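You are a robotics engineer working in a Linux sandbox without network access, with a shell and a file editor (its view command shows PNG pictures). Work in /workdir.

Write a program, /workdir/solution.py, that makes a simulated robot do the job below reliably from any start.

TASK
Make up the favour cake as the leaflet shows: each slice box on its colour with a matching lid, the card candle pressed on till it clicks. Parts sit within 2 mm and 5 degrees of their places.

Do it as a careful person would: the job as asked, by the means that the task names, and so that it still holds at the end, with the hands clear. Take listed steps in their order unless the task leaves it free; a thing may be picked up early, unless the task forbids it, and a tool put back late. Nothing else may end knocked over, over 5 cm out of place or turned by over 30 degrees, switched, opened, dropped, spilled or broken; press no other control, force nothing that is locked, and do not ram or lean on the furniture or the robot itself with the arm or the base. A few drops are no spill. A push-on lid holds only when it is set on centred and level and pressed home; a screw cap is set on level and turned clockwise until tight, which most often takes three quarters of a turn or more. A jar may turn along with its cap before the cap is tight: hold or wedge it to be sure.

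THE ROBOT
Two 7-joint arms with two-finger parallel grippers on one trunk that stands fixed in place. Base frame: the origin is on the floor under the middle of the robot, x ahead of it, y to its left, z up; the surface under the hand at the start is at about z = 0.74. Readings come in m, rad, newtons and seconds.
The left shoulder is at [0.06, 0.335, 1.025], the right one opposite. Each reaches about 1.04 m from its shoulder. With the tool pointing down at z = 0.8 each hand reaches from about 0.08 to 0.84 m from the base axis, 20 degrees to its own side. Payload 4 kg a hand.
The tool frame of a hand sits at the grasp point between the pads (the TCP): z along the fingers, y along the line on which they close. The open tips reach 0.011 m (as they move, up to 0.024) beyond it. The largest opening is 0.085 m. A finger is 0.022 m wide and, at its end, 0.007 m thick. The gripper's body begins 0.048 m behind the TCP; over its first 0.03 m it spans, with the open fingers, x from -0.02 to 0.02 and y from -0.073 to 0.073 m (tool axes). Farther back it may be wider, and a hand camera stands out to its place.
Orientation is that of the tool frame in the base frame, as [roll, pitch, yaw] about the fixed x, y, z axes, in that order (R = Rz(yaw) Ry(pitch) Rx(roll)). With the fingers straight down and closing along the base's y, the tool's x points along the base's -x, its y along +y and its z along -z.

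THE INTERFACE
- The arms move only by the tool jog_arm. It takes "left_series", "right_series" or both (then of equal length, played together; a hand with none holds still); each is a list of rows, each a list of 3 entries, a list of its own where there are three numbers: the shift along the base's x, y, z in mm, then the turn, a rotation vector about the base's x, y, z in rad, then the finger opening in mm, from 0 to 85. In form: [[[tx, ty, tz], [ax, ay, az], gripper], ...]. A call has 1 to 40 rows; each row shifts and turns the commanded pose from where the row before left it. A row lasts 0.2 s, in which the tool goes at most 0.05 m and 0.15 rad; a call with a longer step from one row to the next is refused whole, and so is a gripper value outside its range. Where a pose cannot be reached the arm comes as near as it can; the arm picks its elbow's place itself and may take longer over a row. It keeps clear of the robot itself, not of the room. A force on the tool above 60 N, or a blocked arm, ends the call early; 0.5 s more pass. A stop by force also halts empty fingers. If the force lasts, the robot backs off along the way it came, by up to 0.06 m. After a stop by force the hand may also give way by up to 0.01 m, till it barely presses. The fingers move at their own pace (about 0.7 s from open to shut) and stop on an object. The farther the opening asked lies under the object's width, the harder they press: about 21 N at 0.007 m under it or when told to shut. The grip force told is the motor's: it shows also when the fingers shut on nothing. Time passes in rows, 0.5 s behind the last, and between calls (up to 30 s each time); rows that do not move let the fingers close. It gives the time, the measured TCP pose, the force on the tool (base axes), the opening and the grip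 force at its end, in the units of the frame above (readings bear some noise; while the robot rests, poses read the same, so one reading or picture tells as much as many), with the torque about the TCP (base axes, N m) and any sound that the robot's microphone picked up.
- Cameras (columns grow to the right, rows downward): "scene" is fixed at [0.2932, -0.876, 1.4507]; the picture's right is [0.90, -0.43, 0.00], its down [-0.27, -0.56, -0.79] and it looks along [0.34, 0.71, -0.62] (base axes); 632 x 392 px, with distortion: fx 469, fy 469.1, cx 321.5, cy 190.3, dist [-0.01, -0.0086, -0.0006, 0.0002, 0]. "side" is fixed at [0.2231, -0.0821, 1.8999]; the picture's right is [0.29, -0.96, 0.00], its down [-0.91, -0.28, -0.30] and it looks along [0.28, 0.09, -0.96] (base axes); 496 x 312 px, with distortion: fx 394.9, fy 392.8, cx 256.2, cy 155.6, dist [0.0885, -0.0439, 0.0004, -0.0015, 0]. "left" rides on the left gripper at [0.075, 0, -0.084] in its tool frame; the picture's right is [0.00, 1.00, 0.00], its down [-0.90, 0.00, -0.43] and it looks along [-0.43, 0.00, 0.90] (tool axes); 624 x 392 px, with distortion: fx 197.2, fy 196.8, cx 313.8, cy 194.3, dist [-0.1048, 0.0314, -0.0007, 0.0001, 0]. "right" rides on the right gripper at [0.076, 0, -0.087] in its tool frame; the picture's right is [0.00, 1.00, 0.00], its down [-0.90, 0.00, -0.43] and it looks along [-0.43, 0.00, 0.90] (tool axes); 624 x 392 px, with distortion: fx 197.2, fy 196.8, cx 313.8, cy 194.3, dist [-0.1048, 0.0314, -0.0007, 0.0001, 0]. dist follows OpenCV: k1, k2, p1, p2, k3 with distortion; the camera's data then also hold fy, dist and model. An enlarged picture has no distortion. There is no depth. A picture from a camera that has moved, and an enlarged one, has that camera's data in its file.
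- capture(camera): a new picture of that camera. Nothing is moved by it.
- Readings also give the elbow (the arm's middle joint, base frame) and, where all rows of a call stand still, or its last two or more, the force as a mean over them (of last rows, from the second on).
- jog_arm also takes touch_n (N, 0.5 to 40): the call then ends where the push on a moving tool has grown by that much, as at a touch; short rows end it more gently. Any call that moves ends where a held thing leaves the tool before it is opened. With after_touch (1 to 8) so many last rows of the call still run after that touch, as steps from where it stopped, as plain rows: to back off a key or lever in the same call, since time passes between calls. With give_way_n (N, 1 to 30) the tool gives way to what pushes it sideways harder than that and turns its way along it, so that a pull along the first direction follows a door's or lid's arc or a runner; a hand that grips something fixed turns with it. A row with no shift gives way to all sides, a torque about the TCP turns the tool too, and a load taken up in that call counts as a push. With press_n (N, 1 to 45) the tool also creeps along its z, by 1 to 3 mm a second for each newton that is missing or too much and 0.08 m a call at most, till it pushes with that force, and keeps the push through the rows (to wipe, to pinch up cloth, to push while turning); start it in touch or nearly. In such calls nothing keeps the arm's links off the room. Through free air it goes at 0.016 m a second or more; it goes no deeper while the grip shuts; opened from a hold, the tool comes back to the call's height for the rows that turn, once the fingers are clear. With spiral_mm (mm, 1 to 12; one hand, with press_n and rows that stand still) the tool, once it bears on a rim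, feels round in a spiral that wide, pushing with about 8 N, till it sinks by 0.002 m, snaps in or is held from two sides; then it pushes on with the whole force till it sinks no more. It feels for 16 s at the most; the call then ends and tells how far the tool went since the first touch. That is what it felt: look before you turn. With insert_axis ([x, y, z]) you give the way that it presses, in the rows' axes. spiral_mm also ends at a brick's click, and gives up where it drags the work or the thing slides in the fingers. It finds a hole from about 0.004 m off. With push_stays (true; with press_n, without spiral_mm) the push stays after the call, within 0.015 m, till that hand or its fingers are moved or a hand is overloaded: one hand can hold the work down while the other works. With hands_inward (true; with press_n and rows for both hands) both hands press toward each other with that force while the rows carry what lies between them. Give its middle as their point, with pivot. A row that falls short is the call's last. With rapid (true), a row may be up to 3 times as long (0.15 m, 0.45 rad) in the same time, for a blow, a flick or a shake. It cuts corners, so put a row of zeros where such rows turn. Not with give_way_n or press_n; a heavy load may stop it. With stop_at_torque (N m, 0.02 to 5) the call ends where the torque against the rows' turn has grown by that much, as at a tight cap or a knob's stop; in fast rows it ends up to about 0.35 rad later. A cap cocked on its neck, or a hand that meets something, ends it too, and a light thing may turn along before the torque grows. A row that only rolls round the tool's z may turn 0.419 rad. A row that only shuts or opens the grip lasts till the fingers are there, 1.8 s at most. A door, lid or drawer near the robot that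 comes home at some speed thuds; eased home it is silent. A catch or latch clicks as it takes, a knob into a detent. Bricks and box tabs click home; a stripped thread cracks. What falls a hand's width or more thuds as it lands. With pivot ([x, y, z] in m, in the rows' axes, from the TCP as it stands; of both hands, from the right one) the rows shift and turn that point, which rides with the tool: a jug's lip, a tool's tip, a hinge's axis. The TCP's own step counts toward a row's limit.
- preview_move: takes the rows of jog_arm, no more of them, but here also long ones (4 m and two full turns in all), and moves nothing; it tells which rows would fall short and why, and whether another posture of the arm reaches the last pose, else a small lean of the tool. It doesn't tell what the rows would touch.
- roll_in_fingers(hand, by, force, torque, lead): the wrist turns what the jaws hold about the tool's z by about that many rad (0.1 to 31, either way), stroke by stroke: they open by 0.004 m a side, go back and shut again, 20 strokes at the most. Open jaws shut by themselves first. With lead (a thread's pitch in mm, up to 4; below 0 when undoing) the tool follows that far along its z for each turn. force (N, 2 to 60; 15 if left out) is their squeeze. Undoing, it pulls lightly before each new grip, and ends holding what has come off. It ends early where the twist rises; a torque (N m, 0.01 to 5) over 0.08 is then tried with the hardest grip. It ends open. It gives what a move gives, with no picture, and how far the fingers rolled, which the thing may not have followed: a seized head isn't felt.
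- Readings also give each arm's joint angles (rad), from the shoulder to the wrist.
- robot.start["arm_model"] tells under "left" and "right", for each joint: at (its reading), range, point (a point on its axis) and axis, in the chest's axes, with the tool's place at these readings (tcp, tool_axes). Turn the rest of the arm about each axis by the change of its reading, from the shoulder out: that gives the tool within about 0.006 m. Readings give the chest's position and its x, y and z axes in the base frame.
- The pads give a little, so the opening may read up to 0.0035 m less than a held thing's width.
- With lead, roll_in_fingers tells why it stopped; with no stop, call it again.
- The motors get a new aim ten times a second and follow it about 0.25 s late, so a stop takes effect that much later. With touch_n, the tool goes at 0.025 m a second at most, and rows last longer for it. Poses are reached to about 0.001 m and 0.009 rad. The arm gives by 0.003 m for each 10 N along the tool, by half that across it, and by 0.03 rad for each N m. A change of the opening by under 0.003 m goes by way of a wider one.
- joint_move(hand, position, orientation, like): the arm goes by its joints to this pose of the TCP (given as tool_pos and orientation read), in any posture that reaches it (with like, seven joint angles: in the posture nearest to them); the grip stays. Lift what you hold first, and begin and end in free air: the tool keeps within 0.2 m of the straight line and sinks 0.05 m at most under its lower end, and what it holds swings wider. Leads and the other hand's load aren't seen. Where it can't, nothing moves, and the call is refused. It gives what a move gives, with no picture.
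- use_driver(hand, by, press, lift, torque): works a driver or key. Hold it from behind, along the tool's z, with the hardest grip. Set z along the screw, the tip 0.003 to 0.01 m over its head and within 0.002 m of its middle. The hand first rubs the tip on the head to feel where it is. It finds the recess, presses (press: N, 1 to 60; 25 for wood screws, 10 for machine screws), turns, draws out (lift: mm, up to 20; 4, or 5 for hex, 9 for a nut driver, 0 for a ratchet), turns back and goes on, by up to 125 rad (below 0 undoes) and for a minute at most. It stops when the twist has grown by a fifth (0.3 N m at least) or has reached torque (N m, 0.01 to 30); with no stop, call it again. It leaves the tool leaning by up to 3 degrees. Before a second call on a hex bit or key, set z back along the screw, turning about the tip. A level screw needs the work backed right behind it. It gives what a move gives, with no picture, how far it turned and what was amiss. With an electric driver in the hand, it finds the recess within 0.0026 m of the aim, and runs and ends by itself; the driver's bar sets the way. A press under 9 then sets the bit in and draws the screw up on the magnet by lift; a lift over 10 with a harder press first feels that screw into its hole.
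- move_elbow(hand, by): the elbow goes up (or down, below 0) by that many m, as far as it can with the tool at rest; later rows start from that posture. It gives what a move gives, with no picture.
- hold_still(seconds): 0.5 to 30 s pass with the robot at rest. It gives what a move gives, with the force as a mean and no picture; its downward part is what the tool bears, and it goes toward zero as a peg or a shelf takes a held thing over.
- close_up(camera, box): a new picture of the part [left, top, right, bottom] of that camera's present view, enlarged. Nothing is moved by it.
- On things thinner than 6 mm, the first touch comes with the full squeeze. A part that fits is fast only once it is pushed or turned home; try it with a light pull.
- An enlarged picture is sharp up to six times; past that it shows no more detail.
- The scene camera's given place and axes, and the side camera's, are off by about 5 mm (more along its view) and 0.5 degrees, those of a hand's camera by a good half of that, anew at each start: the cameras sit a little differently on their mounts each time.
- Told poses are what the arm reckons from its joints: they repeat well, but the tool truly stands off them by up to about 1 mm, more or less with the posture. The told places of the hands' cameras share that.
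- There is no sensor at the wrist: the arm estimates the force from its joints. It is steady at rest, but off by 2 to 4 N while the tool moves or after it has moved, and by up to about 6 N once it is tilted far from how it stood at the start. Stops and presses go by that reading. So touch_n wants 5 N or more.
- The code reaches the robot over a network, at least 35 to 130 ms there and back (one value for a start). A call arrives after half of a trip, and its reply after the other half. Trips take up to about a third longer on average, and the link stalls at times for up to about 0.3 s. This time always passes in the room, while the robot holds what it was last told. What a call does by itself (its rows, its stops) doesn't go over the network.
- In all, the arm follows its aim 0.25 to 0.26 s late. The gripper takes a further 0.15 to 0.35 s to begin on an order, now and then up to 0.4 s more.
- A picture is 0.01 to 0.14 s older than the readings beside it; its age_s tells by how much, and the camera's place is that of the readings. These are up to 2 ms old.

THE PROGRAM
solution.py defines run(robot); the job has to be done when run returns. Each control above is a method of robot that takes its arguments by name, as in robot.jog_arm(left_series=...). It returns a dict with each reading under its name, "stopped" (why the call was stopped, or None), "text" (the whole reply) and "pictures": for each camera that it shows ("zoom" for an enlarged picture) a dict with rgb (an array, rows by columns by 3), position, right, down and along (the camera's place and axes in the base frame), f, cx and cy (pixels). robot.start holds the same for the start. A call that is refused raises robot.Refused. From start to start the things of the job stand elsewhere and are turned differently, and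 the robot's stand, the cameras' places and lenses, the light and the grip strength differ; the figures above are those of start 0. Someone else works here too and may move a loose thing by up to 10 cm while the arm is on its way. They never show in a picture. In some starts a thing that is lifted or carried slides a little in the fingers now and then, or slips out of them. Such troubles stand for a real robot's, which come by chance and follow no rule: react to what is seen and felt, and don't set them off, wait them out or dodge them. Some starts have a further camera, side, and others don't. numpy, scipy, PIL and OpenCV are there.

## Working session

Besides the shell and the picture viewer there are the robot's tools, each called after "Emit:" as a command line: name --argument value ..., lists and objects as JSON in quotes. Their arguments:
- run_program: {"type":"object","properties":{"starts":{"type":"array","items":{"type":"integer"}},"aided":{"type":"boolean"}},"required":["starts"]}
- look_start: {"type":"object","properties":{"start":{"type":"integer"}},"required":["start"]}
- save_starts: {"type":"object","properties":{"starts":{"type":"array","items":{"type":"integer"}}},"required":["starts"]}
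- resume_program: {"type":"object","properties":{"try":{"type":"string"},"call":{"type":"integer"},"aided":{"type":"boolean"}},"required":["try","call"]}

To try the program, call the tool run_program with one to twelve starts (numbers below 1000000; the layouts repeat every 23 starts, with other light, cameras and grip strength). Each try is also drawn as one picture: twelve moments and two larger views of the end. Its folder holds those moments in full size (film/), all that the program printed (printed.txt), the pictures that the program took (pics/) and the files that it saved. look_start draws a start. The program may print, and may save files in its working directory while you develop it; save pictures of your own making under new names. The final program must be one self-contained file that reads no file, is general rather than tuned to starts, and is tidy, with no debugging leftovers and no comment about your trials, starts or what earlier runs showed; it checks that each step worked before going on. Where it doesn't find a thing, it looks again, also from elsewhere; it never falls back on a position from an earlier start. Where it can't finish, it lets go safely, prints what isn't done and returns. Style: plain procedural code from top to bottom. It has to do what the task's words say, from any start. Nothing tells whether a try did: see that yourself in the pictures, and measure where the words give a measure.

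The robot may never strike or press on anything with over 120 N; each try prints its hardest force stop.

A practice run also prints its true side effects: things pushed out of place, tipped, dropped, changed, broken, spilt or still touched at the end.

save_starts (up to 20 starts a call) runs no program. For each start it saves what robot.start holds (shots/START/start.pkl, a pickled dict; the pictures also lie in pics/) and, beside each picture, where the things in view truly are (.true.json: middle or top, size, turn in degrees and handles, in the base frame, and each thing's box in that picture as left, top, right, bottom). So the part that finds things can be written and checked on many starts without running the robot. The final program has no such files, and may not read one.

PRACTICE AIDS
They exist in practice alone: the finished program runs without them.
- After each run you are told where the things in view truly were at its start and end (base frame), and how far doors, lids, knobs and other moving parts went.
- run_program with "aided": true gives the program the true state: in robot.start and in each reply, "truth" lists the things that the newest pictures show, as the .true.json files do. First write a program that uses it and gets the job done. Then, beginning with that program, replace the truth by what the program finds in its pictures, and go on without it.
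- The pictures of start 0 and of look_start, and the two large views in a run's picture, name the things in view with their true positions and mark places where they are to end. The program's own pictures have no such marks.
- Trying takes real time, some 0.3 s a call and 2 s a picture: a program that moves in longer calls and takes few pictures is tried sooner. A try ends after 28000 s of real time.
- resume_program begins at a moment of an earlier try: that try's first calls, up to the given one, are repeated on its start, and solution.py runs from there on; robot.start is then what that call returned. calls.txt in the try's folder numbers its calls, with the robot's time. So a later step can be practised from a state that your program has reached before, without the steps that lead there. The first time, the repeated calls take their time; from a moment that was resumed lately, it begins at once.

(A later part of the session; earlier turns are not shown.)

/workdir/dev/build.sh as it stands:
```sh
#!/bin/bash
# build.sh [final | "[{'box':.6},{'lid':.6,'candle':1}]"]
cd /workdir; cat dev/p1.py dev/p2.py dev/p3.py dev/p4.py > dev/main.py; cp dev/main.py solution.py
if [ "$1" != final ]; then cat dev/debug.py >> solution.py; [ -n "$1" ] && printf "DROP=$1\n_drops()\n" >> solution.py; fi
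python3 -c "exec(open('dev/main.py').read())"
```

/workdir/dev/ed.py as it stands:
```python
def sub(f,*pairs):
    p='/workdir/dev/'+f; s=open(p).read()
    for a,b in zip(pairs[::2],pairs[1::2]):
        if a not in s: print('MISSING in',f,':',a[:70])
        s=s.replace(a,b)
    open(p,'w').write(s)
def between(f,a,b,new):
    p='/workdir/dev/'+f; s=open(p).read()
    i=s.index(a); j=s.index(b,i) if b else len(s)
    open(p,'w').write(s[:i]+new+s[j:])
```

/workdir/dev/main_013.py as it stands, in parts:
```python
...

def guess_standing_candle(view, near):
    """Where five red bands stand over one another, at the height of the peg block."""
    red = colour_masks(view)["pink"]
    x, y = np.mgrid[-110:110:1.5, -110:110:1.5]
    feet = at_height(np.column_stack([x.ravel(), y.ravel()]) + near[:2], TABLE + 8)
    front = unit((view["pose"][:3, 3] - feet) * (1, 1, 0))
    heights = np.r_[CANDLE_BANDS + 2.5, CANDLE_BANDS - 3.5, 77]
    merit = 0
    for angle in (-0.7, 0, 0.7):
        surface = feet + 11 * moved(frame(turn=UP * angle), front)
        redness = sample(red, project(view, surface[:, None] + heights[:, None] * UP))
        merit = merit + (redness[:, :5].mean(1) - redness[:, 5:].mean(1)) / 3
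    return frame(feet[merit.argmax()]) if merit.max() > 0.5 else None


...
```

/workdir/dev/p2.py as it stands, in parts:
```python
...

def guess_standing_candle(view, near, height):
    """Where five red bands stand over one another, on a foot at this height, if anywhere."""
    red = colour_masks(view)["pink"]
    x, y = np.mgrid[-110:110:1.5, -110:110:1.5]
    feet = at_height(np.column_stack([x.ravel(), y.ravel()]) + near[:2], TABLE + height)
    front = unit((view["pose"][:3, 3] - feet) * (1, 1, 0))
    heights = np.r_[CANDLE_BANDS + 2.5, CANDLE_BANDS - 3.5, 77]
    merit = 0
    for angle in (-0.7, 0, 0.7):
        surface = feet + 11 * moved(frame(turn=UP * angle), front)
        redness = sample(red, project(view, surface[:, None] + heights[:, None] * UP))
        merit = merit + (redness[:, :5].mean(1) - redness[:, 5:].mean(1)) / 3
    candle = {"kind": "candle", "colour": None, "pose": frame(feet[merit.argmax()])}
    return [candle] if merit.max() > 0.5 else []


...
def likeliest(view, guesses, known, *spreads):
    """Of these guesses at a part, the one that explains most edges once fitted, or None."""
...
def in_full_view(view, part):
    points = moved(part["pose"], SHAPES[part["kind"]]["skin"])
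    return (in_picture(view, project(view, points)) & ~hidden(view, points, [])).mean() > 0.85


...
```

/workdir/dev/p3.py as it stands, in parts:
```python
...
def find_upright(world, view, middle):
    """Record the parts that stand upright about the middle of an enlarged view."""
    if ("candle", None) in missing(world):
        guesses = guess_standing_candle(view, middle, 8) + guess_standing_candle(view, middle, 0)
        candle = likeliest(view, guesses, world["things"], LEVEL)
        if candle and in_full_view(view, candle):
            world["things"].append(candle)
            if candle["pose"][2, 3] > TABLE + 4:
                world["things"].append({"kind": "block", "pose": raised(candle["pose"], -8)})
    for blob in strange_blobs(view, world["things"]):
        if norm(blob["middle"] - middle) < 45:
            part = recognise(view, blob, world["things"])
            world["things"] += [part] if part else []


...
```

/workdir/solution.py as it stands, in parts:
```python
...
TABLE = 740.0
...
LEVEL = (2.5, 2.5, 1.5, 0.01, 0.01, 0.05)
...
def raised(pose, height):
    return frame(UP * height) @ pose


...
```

View /workdir/out/a.png

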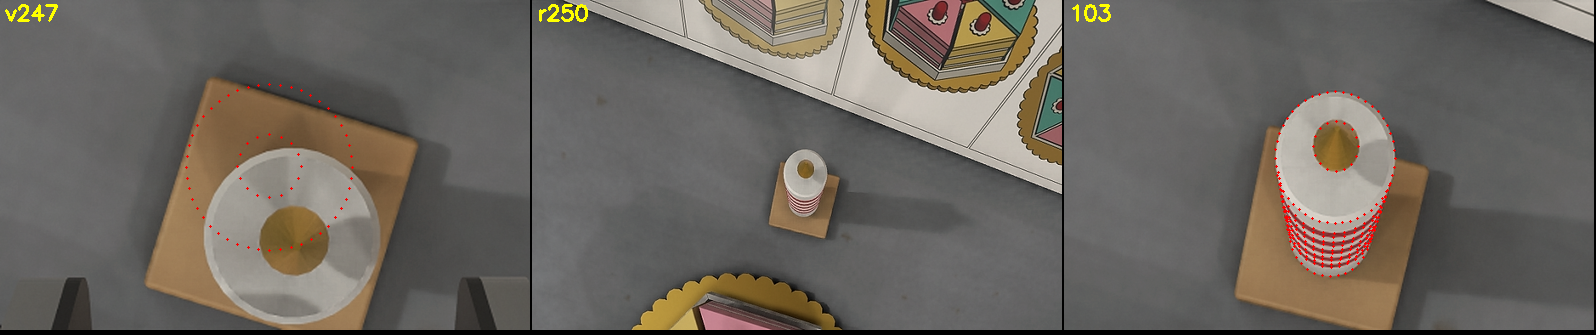

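```bash
cd /workdir && cat > /tmp/e.py <<'EOF'
exec(open('/workdir/dev/ed.py').read())
sub('p2.py','''def guess_standing_candle(view, near, height):
    """Where five red bands stand over one another, on a foot at this height, if anywhere."""''','''def guess_standing_candle(view, near):
    """Where five red bands stand over one another above the peg block, if anywhere."""''','near[:2], TABLE + height)','near[:2], TABLE + 8)')
sub('p3.py','''        guesses = guess_standing_candle(view, middle, 8) + guess_standing_candle(view, middle, 0)
        candle = likeliest(view, guesses, world["things"], LEVEL)
        if candle and in_full_view(view, candle):
            world["things"].append(candle)
            if candle["pose"][2, 3] > TABLE + 4:
                world["things"].append({"kind": "block", "pose": raised(candle["pose"], -8)})
''','''        candle = likeliest(view, guess_standing_candle(view, middle), world["things"], LEVEL)
        if candle and in_full_view(view, candle):
            world["things"] += [candle, {"kind": "block", "pose": raised(candle["pose"], -8)}]
''')
EOF
python3 /tmp/e.py; dev/build.sh "[{'box':1,'candle':1},{'lid':1,'candle':1},{'box':.3,'lid':.3,'candle':1}]"; tail -3 solution.py
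```

```text
    g['play']=play
DROP=[{'box':1,'candle':1},{'lid':1,'candle':1},{'box':.3,'lid':.3,'candle':1}]
_drops()
```

Emit:
run_program --starts '[23,24,25,26,27,28,29,30,31,36]' --aided true

```text
start 23: the program ran to its end; ended at 616 s after 330 calls; force stops 0; side effects: none; picture: runs/015_start23/film.png
truly, at the start (base frame, m): cake board middle [0.615, -0.02, 0.754], turned -90.0 degrees; pink slice box middle [0.544, 0.192, 0.762], turned -35.0 degrees; pink slice lid middle [0.765, -0.107, 0.754], turned -96.0 degrees; yellow slice box middle [0.751, 0.162, 0.762], turned -110.0 degrees; yellow slice lid middle [0.668, -0.356, 0.754], turned 92.0 degrees; teal slice box middle [0.623, 0.343, 0.762], turned -102.0 degrees; teal slice lid middle [0.551, -0.256, 0.754], turned -83.0 degrees; pink slice box middle [0.42, 0.0, 0.762], turned -86.0 degrees; pink slice lid middle [0.355, -0.375, 0.754], turned 95.0 degrees; yellow slice box middle [0.4, 0.31, 0.762], turned -112.0 degrees; yellow slice lid middle [0.712, -0.253, 0.754], turned 30.0 degrees; teal slice box middle [0.75, 0.309, 0.762], turned -79.0 degrees; teal slice lid middle [0.82, -0.403, 0.754], turned 129.0 degrees; card candle middle [0.756, 0.071, 0.8], turned -74.0 degrees; peg block middle [0.756, 0.071, 0.75], turned -74.0 degrees
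truly, at the end (base frame, m): cake board middle [0.616, -0.02, 0.754], turned -90.0 degrees; pink slice box middle [0.572, -0.02, 0.768], turned 90.0 degrees; pink slice lid middle [0.662, -0.021, 0.798], turned -90.0 degrees; yellow slice box middle [0.594, -0.059, 0.768], turned 150.0 degrees; yellow slice lid middle [0.64, 0.019, 0.798], turned -30.0 degrees; teal slice box middle [0.639, -0.059, 0.768], turned -150.0 degrees; teal slice lid middle [0.64, -0.059, 0.798], turned -150.0 degrees; pink slice box middle [0.662, -0.021, 0.768], turned -90.0 degrees; pink slice lid middle [0.572, -0.02, 0.798], turned 90.0 degrees; yellow slice box middle [0.639, 0.019, 0.768], turned -30.0 degrees; yellow slice lid middle [0.594, -0.058, 0.798], turned 150.0 degrees; teal slice box middle [0.594, 0.019, 0.768], turned 30.0 degrees; teal slice lid middle [0.594, 0.019, 0.798], turned 30.0 degrees; card candle middle [0.616, -0.02, 0.809], turned 94.0 degrees; brass button middle [0.503, 0.69, 0.746], turned -90.0 degrees; long divider middle [0.567, 0.715, 0.766], turned -90.0 degrees
[100] setback: the yellow box slipped out of the fingers
[194] setback: the pink lid slipped out of the fingers
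[223] setback: the yellow lid slipped out of the fingers
[308] setback: the candle slipped out of the fingers
[330] the cake is made up
real 802 s cpu 115 s, 105 pictures

start 24: the program ran to its end; ended at 717 s after 366 calls; force stops 0; side effects: none; picture: runs/015_start24/film.png
truly, at the start (base frame, m): cake board middle [0.615, -0.02, 0.754], turned -90.0 degrees; pink slice box middle [0.393, -0.034, 0.762], turned -101.0 degrees; pink slice lid middle [0.815, -0.376, 0.754], turned 32.0 degrees; yellow slice box middle [0.433, 0.208, 0.762], turned -148.0 degrees; yellow slice lid middle [0.501, -0.214, 0.754], turned 10.0 degrees; teal slice box middle [0.649, 0.377, 0.762], turned 154.0 degrees; teal slice lid middle [0.615, -0.217, 0.754], turned 112.0 degrees; pink slice box middle [0.57, 0.176, 0.762], turned -137.0 degrees; pink slice lid middle [0.389, -0.3, 0.754], turned 71.0 degrees; yellow slice box middle [0.407, 0.348, 0.762], turned 83.0 degrees; yellow slice lid middle [0.729, -0.228, 0.754], turned 133.0 degrees; teal slice box middle [0.807, 0.288, 0.762], turned -167.0 degrees; teal slice lid middle [0.678, -0.363, 0.754], turned -167.0 degrees; card candle middle [0.755, -0.02, 0.8], turned -88.0 degrees; peg block middle [0.755, -0.02, 0.75], turned -88.0 degrees
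truly, at the end (base frame, m): cake board middle [0.616, -0.022, 0.754], turned -90.0 degrees; pink slice box middle [0.572, -0.022, 0.768], turned 90.0 degrees; pink slice lid middle [0.572, -0.022, 0.798], turned 90.0 degrees; yellow slice box middle [0.639, 0.016, 0.768], turned -30.0 degrees; yellow slice lid middle [0.639, 0.016, 0.798], turned -30.0 degrees; teal slice box middle [0.639, -0.062, 0.768], turned -150.0 degrees; teal slice lid middle [0.595, 0.017, 0.798], turned 30.0 degrees; pink slice box middle [0.662, -0.023, 0.768], turned -90.0 degrees; pink slice lid middle [0.662, -0.023, 0.798], turned -90.0 degrees; yellow slice box middle [0.594, -0.061, 0.768], turned 150.0 degrees; yellow slice lid middle [0.595, -0.061, 0.798], turned 150.0 degrees; teal slice box middle [0.595, 0.017, 0.768], turned 30.0 degrees; teal slice lid middle [0.639, -0.062, 0.798], turned -150.0 degrees; card candle middle [0.616, -0.022, 0.809], turned 10.0 degrees; long divider middle [0.567, 0.715, 0.766], turned -90.0 degrees; long divider middle [0.603, 0.715, 0.766], turned -90.0 degrees
[171] setback: the teal lid slipped out of the fingers
[199] setback: the pink lid slipped out of the fingers
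[229] setback: the yellow lid slipped out of the fingers
[259] setback: the yellow lid slipped out of the fingers
[288] setback: the pink lid slipped out of the fingers
[316] setback: the teal lid slipped out of the fingers
[345] setback: the candle slipped out of the fingers
[366] the cake is made up
real 938 s cpu 152 s, 117 pictures

start 25: the program ran to its end; ended at 1110 s after 509 calls; force stops 0; side effects: none; picture: runs/015_start25/film.png
truly, at the start (base frame, m): cake board middle [0.606, -0.036, 0.754], turned -89.0 degrees; pink slice box middle [0.52, 0.147, 0.762], turned 62.0 degrees; pink slice lid middle [0.796, -0.403, 0.754], turned 90.0 degrees; yellow slice box middle [0.646, 0.145, 0.762], turned -153.0 degrees; yellow slice lid middle [0.414, -0.075, 0.754], turned 87.0 degrees; teal slice box middle [0.629, 0.278, 0.762], turned 70.0 degrees; teal slice lid middle [0.555, -0.267, 0.754], turned 95.0 degrees; pink slice box middle [0.39, 0.037, 0.762], turned -108.0 degrees; pink slice lid middle [0.576, -0.379, 0.754], turned 160.0 degrees; yellow slice box middle [0.49, 0.293, 0.762], turned -128.0 degrees; yellow slice lid middle [0.654, -0.273, 0.754], turned 33.0 degrees; teal slice box middle [0.772, 0.311, 0.762], turned 154.0 degrees; teal slice lid middle [0.791, -0.288, 0.754], turned -18.0 degrees; card candle middle [0.734, 0.151, 0.8], turned -88.0 degrees; peg block middle [0.734, 0.151, 0.75], turned -88.0 degrees
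truly, at the end (base frame, m): cake board middle [0.605, -0.037, 0.754], turned -89.0 degrees; pink slice box middle [0.651, -0.036, 0.768], turned -88.0 degrees; pink slice lid middle [0.559, -0.037, 0.798], turned 91.0 degrees; yellow slice box middle [0.584, -0.076, 0.768], turned 151.0 degrees; yellow slice lid middle [0.628, 0.003, 0.798], turned -29.0 degrees; teal slice box middle [0.583, 0.003, 0.768], turned 32.0 degrees; teal slice lid middle [0.629, -0.075, 0.798], turned -149.0 degrees; pink slice box middle [0.56, -0.037, 0.768], turned 91.0 degrees; pink slice lid middle [0.651, -0.036, 0.798], turned -88.0 degrees; yellow slice box middle [0.627, 0.003, 0.768], turned -29.0 degrees; yellow slice lid middle [0.585, -0.076, 0.798], turned 151.0 degrees; teal slice box middle [0.629, -0.075, 0.768], turned -149.0 degrees; teal slice lid middle [0.582, 0.003, 0.798], turned 32.0 degrees; card candle middle [0.461, -0.139, 0.751], turned -60.0 degrees; brass button middle [0.503, 0.69, 0.746], turned -90.0 degrees; long divider middle [0.567, 0.715, 0.766], turned -90.0 degrees
[73] setback: the teal box slipped out of the fingers
[84] setback: the teal box slipped out of the fingers
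[112] setback: the pink box slipped out of the fingers
[118] setback: the pink box lies otherwise than it seemed to
[120] setback: the pink box lies otherwise than it seemed to
[145] setback: the yellow box slipped out of the fingers
[223] setback: the teal lid slipped out of the fingers
[268] setback: the yellow lid slipped out of the fingers
[329] setback: the teal lid slipped out of the fingers
[359] setback: the candle slipped out of the fingers
[366] setback: the candle is no longer where it was
[411] setback: the candle does not go in
[446] setback: the candle does not go in
[481] setback: the candle does not go in
[491] setback: the candle is no longer where it was
[509] not done: candle
real 1437 s cpu 298 s, 156 pictures

start 26: the program ran to its end; ended at 1788 s after 844 calls; force stops 0; side effects: none; picture: runs/015_start26/film.png
truly, at the start (base frame, m): cake board middle [0.601, 0.032, 0.754], turned -91.0 degrees; pink slice box middle [0.511, 0.29, 0.762], turned -80.0 degrees; pink slice lid middle [0.724, -0.137, 0.754], turned 145.0 degrees; yellow slice box middle [0.743, 0.364, 0.762], turned 3.0 degrees; yellow slice lid middle [0.395, -0.105, 0.754], turned -133.0 degrees; teal slice box middle [0.642, 0.42, 0.762], turned -82.0 degrees; teal slice lid middle [0.681, -0.378, 0.754], turned 7.0 degrees; pink slice box middle [0.65, 0.24, 0.762], turned -91.0 degrees; pink slice lid middle [0.393, -0.368, 0.754], turned 149.0 degrees; yellow slice box middle [0.384, 0.032, 0.762], turned -110.0 degrees; yellow slice lid middle [0.508, -0.174, 0.754], turned -98.0 degrees; teal slice box middle [0.503, 0.428, 0.762], turned 48.0 degrees; teal slice lid middle [0.609, -0.183, 0.754], turned -72.0 degrees; card candle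 middle [0.749, 0.12, 0.8], turned -90.0 degrees; peg block middle [0.749, 0.12, 0.75], turned -90.0 degrees
truly, at the end (base frame, m): cake board middle [0.601, 0.032, 0.754], turned -91.0 degrees; pink slice box middle [0.646, 0.031, 0.768], turned -90.0 degrees; pink slice lid middle [0.646, 0.032, 0.798], turned -90.0 degrees; yellow slice box middle [0.624, 0.071, 0.768], turned -31.0 degrees; yellow slice lid middle [0.578, -0.006, 0.798], turned 150.0 degrees; teal slice box middle [0.622, -0.007, 0.768], turned -151.0 degrees; teal slice lid middle [0.58, 0.072, 0.798], turned 29.0 degrees; pink slice box middle [0.556, 0.033, 0.768], turned 90.0 degrees; pink slice lid middle [0.557, 0.033, 0.798], turned 90.0 degrees; yellow slice box middle [0.578, -0.006, 0.768], turned 150.0 degrees; yellow slice lid middle [0.624, 0.071, 0.798], turned -31.0 degrees; teal slice box middle [0.579, 0.072, 0.768], turned 29.0 degrees; teal slice lid middle [0.622, -0.007, 0.798], turned -151.0 degrees; card candle middle [0.601, 0.032, 0.81], turned -90.0 degrees; brass button middle [0.503, 0.74, 0.746], turned -90.0 degrees; long divider middle [0.567, 0.765, 0.766], turned -90.0 degrees
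[65] setback: the pink box is no longer where it was
[174] setback: the pink lid slipped out of the fingers
[203] setback: the teal lid slipped out of the fingers
[232] setback: the yellow lid slipped out of the fingers
[261] setback: the yellow lid slipped out of the fingers
[290] setback: the teal lid slipped out of the fingers
[318] setback: the pink lid slipped out of the fingers
[347] setback: the candle slipped out of the fingers
[417] setback: a candle was not found
[485] setback: a candle was not found
[551] setback: a candle was not found
[628] setback: a candle was not found
[697] setback: a candle was not found
[768] setback: a candle was not found
[843] setback: a candle was not found
[844] not done: candle
real 1987 s cpu 424 s, 425 pictures

start 27: the program ran to its end; ended at 611 s after 327 calls; force stops 0; side effects: none; picture: runs/015_start27/film.png
truly, at the start (base frame, m): cake board middle [0.665, -0.07, 0.754], turned -90.0 degrees; pink slice box middle [0.498, 0.149, 0.762], turned 162.0 degrees; pink slice lid middle [0.847, -0.349, 0.754], turned -83.0 degrees; yellow slice box middle [0.424, -0.029, 0.762], turned -56.0 degrees; yellow slice lid middle [0.484, -0.238, 0.754], turned -100.0 degrees; teal slice box middle [0.782, 0.118, 0.762], turned -174.0 degrees; teal slice lid middle [0.652, -0.289, 0.754], turned -128.0 degrees; pink slice box middle [0.642, 0.143, 0.762], turned 111.0 degrees; pink slice lid middle [0.516, -0.47, 0.754], turned -64.0 degrees; yellow slice box middle [0.54, 0.333, 0.762], turned -102.0 degrees; yellow slice lid middle [0.77, -0.238, 0.754], turned 174.0 degrees; teal slice box middle [0.674, 0.328, 0.762], turned 113.0 degrees; teal slice lid middle [0.716, -0.515, 0.754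], turned -159.0 degrees; card candle middle [0.812, 0.007, 0.8], turned -90.0 degrees; peg block middle [0.812, 0.007, 0.75], turned -90.0 degrees
truly, at the end (base frame, m): cake board middle [0.665, -0.07, 0.754], turned -90.0 degrees; pink slice box middle [0.711, -0.07, 0.768], turned -90.0 degrees; pink slice lid middle [0.621, -0.07, 0.798], turned 90.0 degrees; yellow slice box middle [0.688, -0.031, 0.768], turned -30.0 degrees; yellow slice lid middle [0.688, -0.03, 0.798], turned -30.0 degrees; teal slice box middle [0.688, -0.109, 0.768], turned -150.0 degrees; teal slice lid middle [0.688, -0.109, 0.798], turned -150.0 degrees; pink slice box middle [0.621, -0.07, 0.768], turned 90.0 degrees; pink slice lid middle [0.712, -0.07, 0.798], turned -90.0 degrees; yellow slice box middle [0.643, -0.109, 0.768], turned 150.0 degrees; yellow slice lid middle [0.644, -0.109, 0.798], turned 150.0 degrees; teal slice box middle [0.643, -0.031, 0.768], turned 30.0 degrees; teal slice lid middle [0.644, -0.031, 0.798], turned 30.0 degrees; card candle middle [0.665, -0.07, 0.809], turned 11.0 degrees; long divider middle [0.617, 0.665, 0.766], turned -90.0 degrees; long divider middle [0.653, 0.665, 0.766], turned -90.0 degrees
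[99] setback: the pink box slipped out of the fingers
[293] setback: the candle slipped out of the fingers
[327] the cake is made up
real 768 s cpu 101 s, 117 pictures

start 28: the program ran to its end; ended at 677 s after 338 calls; force stops 0; side effects: none; picture: runs/015_start28/film.png
truly, at the start (base frame, m): cake board middle [0.599, -0.051, 0.754], turned -91.0 degrees; pink slice box middle [0.326, 0.001, 0.762], turned -110.0 degrees; pink slice lid middle [0.817, -0.446, 0.754], turned -168.0 degrees; yellow slice box middle [0.822, 0.156, 0.762], turned -10.0 degrees; yellow slice lid middle [0.451, -0.257, 0.754], turned 176.0 degrees; teal slice box middle [0.569, 0.289, 0.762], turned 164.0 degrees; teal slice lid middle [0.462, -0.417, 0.754], turned 40.0 degrees; pink slice box middle [0.567, 0.128, 0.762], turned 98.0 degrees; pink slice lid middle [0.609, -0.433, 0.754], turned -90.0 degrees; yellow slice box middle [0.451, 0.279, 0.762], turned 62.0 degrees; yellow slice lid middle [0.693, -0.297, 0.754], turned -141.0 degrees; teal slice box middle [0.748, 0.274, 0.762], turned -152.0 degrees; teal slice lid middle [0.581, -0.315, 0.754], turned -81.0 degrees; card candle middle [0.704, 0.102, 0.8], turned -70.0 degrees; peg block middle [0.704, 0.102, 0.75], turned -70.0 degrees
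truly, at the end (base frame, m): cake board middle [0.6, -0.051, 0.754], turned -91.0 degrees; pink slice box middle [0.555, -0.051, 0.768], turned 90.0 degrees; pink slice lid middle [0.555, -0.05, 0.798], turned 90.0 degrees; yellow slice box middle [0.577, -0.09, 0.768], turned 150.0 degrees; yellow slice lid middle [0.576, -0.09, 0.798], turned 149.0 degrees; teal slice box middle [0.578, -0.012, 0.768], turned 29.0 degrees; teal slice lid middle [0.579, -0.012, 0.798], turned 29.0 degrees; pink slice box middle [0.645, -0.052, 0.768], turned -91.0 degrees; pink slice lid middle [0.645, -0.052, 0.798], turned -91.0 degrees; yellow slice box middle [0.623, -0.013, 0.768], turned -31.0 degrees; yellow slice lid middle [0.623, -0.013, 0.798], turned -31.0 degrees; teal slice box middle [0.622, -0.091, 0.768], turned -151.0 degrees; teal slice lid middle [0.622, -0.091, 0.798], turned -151.0 degrees; card candle middle [0.6, -0.051, 0.809], turned -67.0 degrees; brass button middle [0.503, 0.64, 0.746], turned -90.0 degrees; long divider middle [0.567, 0.665, 0.766], turned -90.0 degrees
[163] setback: the teal box slipped out of the fingers
[291] setback: the candle slipped out of the fingers
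[338] the cake is made up
real 841 s cpu 98 s, 111 pictures

start 29: the program ran to its end; ended at 763 s after 361 calls; force stops 0; side effects: none; picture: runs/015_start29/film.png
truly, at the start (base frame, m): cake board middle [0.664, -0.034, 0.754], turned -91.0 degrees; pink slice box middle [0.513, 0.144, 0.762], turned -2.0 degrees; pink slice lid middle [0.865, -0.337, 0.754], turned 1.0 degrees; yellow slice box middle [0.513, -0.032, 0.762], turned -94.0 degrees; yellow slice lid middle [0.575, -0.267, 0.754], turned -35.0 degrees; teal slice box middle [0.786, 0.191, 0.762], turned -89.0 degrees; teal slice lid middle [0.671, -0.215, 0.754], turned 91.0 degrees; pink slice box middle [0.683, 0.266, 0.762], turned -111.0 degrees; pink slice lid middle [0.48, -0.39, 0.754], turned 155.0 degrees; yellow slice box middle [0.67, 0.141, 0.762], turned -152.0 degrees; yellow slice lid middle [0.749, -0.222, 0.754], turned -96.0 degrees; teal slice box middle [0.934, 0.31, 0.762], turned 10.0 degrees; teal slice lid middle [0.694, -0.338, 0.754], turned -165.0 degrees; card candle middle [0.808, 0.087, 0.8], turned -87.0 degrees; peg block middle [0.808, 0.087, 0.75], turned -87.0 degrees
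truly, at the end (base frame, m): cake board middle [0.668, -0.036, 0.754], turned -92.0 degrees; pink slice box middle [0.713, -0.037, 0.768], turned -92.0 degrees; pink slice lid middle [0.865, -0.337, 0.754], turned 1.0 degrees; yellow slice box middle [0.692, 0.003, 0.768], turned -32.0 degrees; yellow slice lid middle [0.693, 0.003, 0.798], turned -32.0 degrees; teal slice box middle [0.691, -0.076, 0.768], turned -152.0 degrees; teal slice lid middle [0.691, -0.076, 0.798], turned -152.0 degrees; pink slice box middle [0.623, -0.034, 0.768], turned 88.0 degrees; pink slice lid middle [0.714, -0.036, 0.798], turned -92.0 degrees; yellow slice box middle [0.645, -0.074, 0.768], turned 148.0 degrees; yellow slice lid middle [0.566, -0.137, 0.751], turned 149.0 degrees; teal slice box middle [0.647, 0.003, 0.768], turned 28.0 degrees; teal slice lid middle [0.694, -0.338, 0.754], turned -165.0 degrees; card candle middle [0.808, 0.087, 0.8], turned -87.0 degrees; brass button middle [0.553, 0.69, 0.746], turned -90.0 degrees; long divider middle [0.617, 0.715, 0.766], turned -90.0 degrees
[118] setback: the pink box does not go in
[152] setback: the yellow box slipped out of the fingers
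[181] setback: the yellow box slipped out of the fingers
[216] setback: the pink box slipped out of the fingers
[313] setback: the yellow lid slipped out of the fingers
[336] setback: the yellow lid cannot be gripped as it lies
[340] setback: the yellow lid cannot be gripped as it lies
[344] setback: the yellow lid cannot be gripped as it lies
[348] setback: the yellow lid cannot be gripped as it lies
[352] setback: the yellow lid cannot be gripped as it lies
[356] setback: the yellow lid cannot be gripped as it lies
[360] setback: the yellow lid cannot be gripped as it lies
[361] not done: yellow lid, pink lid, teal lid, candle
real 1039 s cpu 207 s, 133 pictures

start 30: the program ran to its end; ended at 733 s after 361 calls; force stops 0; side effects: none; picture: runs/015_start30/film.png
truly, at the start (base frame, m): cake board middle [0.666, 0.039, 0.754], turned -90.0 degrees; pink slice box middle [0.788, 0.447, 0.762], turned 70.0 degrees; pink slice lid middle [0.771, -0.193, 0.754], turned -179.0 degrees; yellow slice box middle [0.49, 0.153, 0.762], turned 52.0 degrees; yellow slice lid middle [0.639, -0.122, 0.754], turned -91.0 degrees; teal slice box middle [0.647, 0.486, 0.762], turned 80.0 degrees; teal slice lid middle [0.649, -0.3, 0.754], turned 142.0 degrees; pink slice box middle [0.517, 0.515, 0.762], turned 176.0 degrees; pink slice lid middle [0.51, -0.324, 0.754], turned -167.0 degrees; yellow slice box middle [0.467, 0.335, 0.762], turned 102.0 degrees; yellow slice lid middle [0.408, -0.113, 0.754], turned -147.0 degrees; teal slice box middle [0.788, 0.303, 0.762], turned -18.0 degrees; teal slice lid middle [0.468, 0.027, 0.754], turned 178.0 degrees; card candle middle [0.811, 0.175, 0.8], turned -106.0 degrees
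truly, at the end (base frame, m): cake board middle [0.664, 0.039, 0.754], turned -90.0 degrees; pink slice box middle [0.619, 0.039, 0.768], turned 90.0 degrees; pink slice lid middle [0.71, 0.039, 0.798], turned -90.0 degrees; yellow slice box middle [0.686, 0.078, 0.768], turned -30.0 degrees; yellow slice lid middle [0.642, 0.001, 0.798], turned 150.0 degrees; teal slice box middle [0.687, 0.0, 0.768], turned -150.0 degrees; teal slice lid middle [0.687, -0.001, 0.798], turned -150.0 degrees; pink slice box middle [0.709, 0.039, 0.768], turned -90.0 degrees; pink slice lid middle [0.62, 0.039, 0.798], turned 90.0 degrees; yellow slice box middle [0.642, 0.0, 0.768], turned 150.0 degrees; yellow slice lid middle [0.686, 0.078, 0.798], turned -30.0 degrees; teal slice box middle [0.641, 0.078, 0.768], turned 30.0 degrees; teal slice lid middle [0.642, 0.078, 0.798], turned 30.0 degrees; card candle middle [0.664, 0.039, 0.809], turned -84.0 degrees; brass button middle [0.553, 0.79, 0.746], turned -90.0 degrees; long divider middle [0.617, 0.815, 0.766], turned -90.0 degrees
[58] setback: the pink box slipped out of the fingers
[86] setback: the teal box slipped out of the fingers
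[115] setback: the yellow box slipped out of the fingers
[144] setback: the yellow box slipped out of the fingers
[173] setback: the teal box slipped out of the fingers
[204] setback: the pink box slipped out of the fingers
[208] setback: the pink box cannot be gripped as it lies
[339] setback: the candle slipped out of the fingers
[361] the cake is made up
real 1014 s cpu 166 s, 112 pictures

start 31: the program ran to its end; ended at 743 s after 359 calls; force stops 0; side effects: none; picture: runs/015_start31/film.png
truly, at the start (base frame, m): cake board middle [0.615, 0.08, 0.754], turned -90.0 degrees; pink slice box middle [0.362, 0.064, 0.762], turned -115.0 degrees; pink slice lid middle [0.798, -0.305, 0.754], turned -134.0 degrees; yellow slice box middle [0.627, 0.393, 0.762], turned -61.0 degrees; yellow slice lid middle [0.509, -0.207, 0.754], turned 103.0 degrees; teal slice box middle [0.836, 0.362, 0.762], turned 54.0 degrees; teal slice lid middle [0.444, -0.07, 0.754], turned -126.0 degrees; pink slice box middle [0.701, 0.246, 0.762], turned -37.0 degrees; pink slice lid middle [0.473, -0.365, 0.754], turned -34.0 degrees; yellow slice box middle [0.448, 0.469, 0.762], turned -105.0 degrees; yellow slice lid middle [0.708, -0.161, 0.754], turned 4.0 degrees; teal slice box middle [0.563, 0.269, 0.762], turned 72.0 degrees; teal slice lid middle [0.609, -0.13, 0.754], turned -78.0 degrees; card candle middle [0.769, 0.147, 0.8], turned -66.0 degrees
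truly, at the end (base frame, m): cake board middle [0.615, 0.08, 0.754], turned -90.0 degrees; pink slice box middle [0.569, 0.081, 0.768], turned 90.0 degrees; pink slice lid middle [0.474, 0.06, 0.751], turned 89.0 degrees; yellow slice box middle [0.638, 0.119, 0.768], turned -30.0 degrees; yellow slice lid middle [0.639, 0.119, 0.798], turned -30.0 degrees; teal slice box middle [0.593, 0.119, 0.768], turned 30.0 degrees; teal slice lid middle [0.638, 0.041, 0.798], turned -150.0 degrees; pink slice box middle [0.66, 0.08, 0.768], turned -90.0 degrees; pink slice lid middle [0.661, 0.08, 0.798], turned -90.0 degrees; yellow slice box middle [0.593, 0.041, 0.768], turned 150.0 degrees; yellow slice lid middle [0.593, 0.041, 0.798], turned 150.0 degrees; teal slice box middle [0.638, 0.041, 0.768], turned -150.0 degrees; teal slice lid middle [0.593, 0.119, 0.798], turned 30.0 degrees; card candle middle [0.769, 0.147, 0.8], turned -66.0 degrees; brass button middle [0.503, 0.79, 0.746], turned -90.0 degrees; long divider middle [0.567, 0.815, 0.766], turned -90.0 degrees
[170] setback: the pink lid slipped out of the fingers
[198] setback: the teal lid slipped out of the fingers
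[228] setback: the yellow lid slipped out of the fingers
[257] setback: the yellow lid slipped out of the fingers
[287] setback: the teal lid slipped out of the fingers
[317] setback: the pink lid slipped out of the fingers
[331] setback: the pink lid slipped out of the fingers
[335] setback: the pink lid cannot be gripped as it lies
[342] setback: the pink lid cannot be gripped as it lies
[346] setback: the pink lid cannot be gripped as it lies
[350] setback: the pink lid cannot be gripped as it lies
[354] setback: the pink lid cannot be gripped as it lies
[358] setback: the pink lid cannot be gripped as it lies
[359] not done: pink lid, candle
real 1082 s cpu 220 s, 127 pictures

start 36: the program ran to its end; ended at 695 s after 326 calls; force stops 0; side effects: none; picture: runs/015_start36/film.png
truly, at the start (base frame, m): cake board middle [0.482, 0.017, 0.754], turned 95.0 degrees; pink slice box middle [0.527, 0.224, 0.762], turned 176.0 degrees; pink slice lid middle [0.728, -0.228, 0.754], turned -75.0 degrees; yellow slice box middle [0.862, 0.377, 0.762], turned 85.0 degrees; yellow slice lid middle [0.702, -0.358, 0.754], turned 101.0 degrees; teal slice box middle [0.389, 0.242, 0.762], turned 82.0 degrees; teal slice lid middle [0.609, -0.152, 0.754], turned -11.0 degrees; pink slice box middle [0.724, 0.186, 0.762], turned 123.0 degrees; pink slice lid middle [0.468, -0.161, 0.754], turned -39.0 degrees; yellow slice box middle [0.51, 0.368, 0.762], turned -51.0 degrees; yellow slice lid middle [0.737, -0.042, 0.754], turned 102.0 degrees; teal slice box middle [0.738, 0.383, 0.762], turned -44.0 degrees; teal slice lid middle [0.522, -0.346, 0.754], turned -6.0 degrees; card candle middle [0.734, 0.054, 0.8], turned -87.0 degrees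; peg block middle [0.734, 0.054, 0.75], turned -87.0 degrees
truly, at the end (base frame, m): cake board middle [0.479, 0.016, 0.754], turned 95.0 degrees; pink slice box middle [0.524, 0.019, 0.768], turned -85.0 degrees; pink slice lid middle [0.434, 0.011, 0.798], turned 94.0 degrees; yellow slice box middle [0.461, -0.025, 0.768], turned 155.0 degrees; yellow slice lid middle [0.499, 0.056, 0.798], turned -26.0 degrees; teal slice box middle [0.454, 0.053, 0.768], turned 35.0 degrees; teal slice lid middle [0.504, -0.021, 0.798], turned -145.0 degrees; pink slice box middle [0.435, 0.012, 0.768], turned 94.0 degrees; pink slice lid middle [0.525, 0.019, 0.798], turned -85.0 degrees; yellow slice box middle [0.499, 0.057, 0.768], turned -26.0 degrees; yellow slice lid middle [0.461, -0.024, 0.798], turned 155.0 degrees; teal slice box middle [0.504, -0.021, 0.768], turned -145.0 degrees; teal slice lid middle [0.414, -0.112, 0.758], turned -76.0 degrees; card candle middle [0.734, 0.054, 0.8], turned -87.0 degrees; brass button middle [0.503, 0.74, 0.746], turned -90.0 degrees; long divider middle [0.567, 0.765, 0.766], turned -90.0 degrees
[133] setback: the pink box slipped out of the fingers
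[137] setback: the pink box cannot be gripped as it lies
[250] setback: the pink lid slipped out of the fingers
[260] setback: the pink lid slipped out of the fingers
[288] setback: the teal lid slipped out of the fingers
[298] setback: the teal lid cannot be gripped as it lies
[302] setback: the teal lid cannot be gripped as it lies
[309] setback: the teal lid cannot be gripped as it lies
[313] setback: the teal lid cannot be gripped as it lies
[317] setback: the teal lid cannot be gripped as it lies
[321] setback: the teal lid cannot be gripped as it lies
[325] setback: the teal lid cannot be gripped as it lies
[326] not done: teal lid, candle
real 1028 s cpu 213 s, 123 pictures
```

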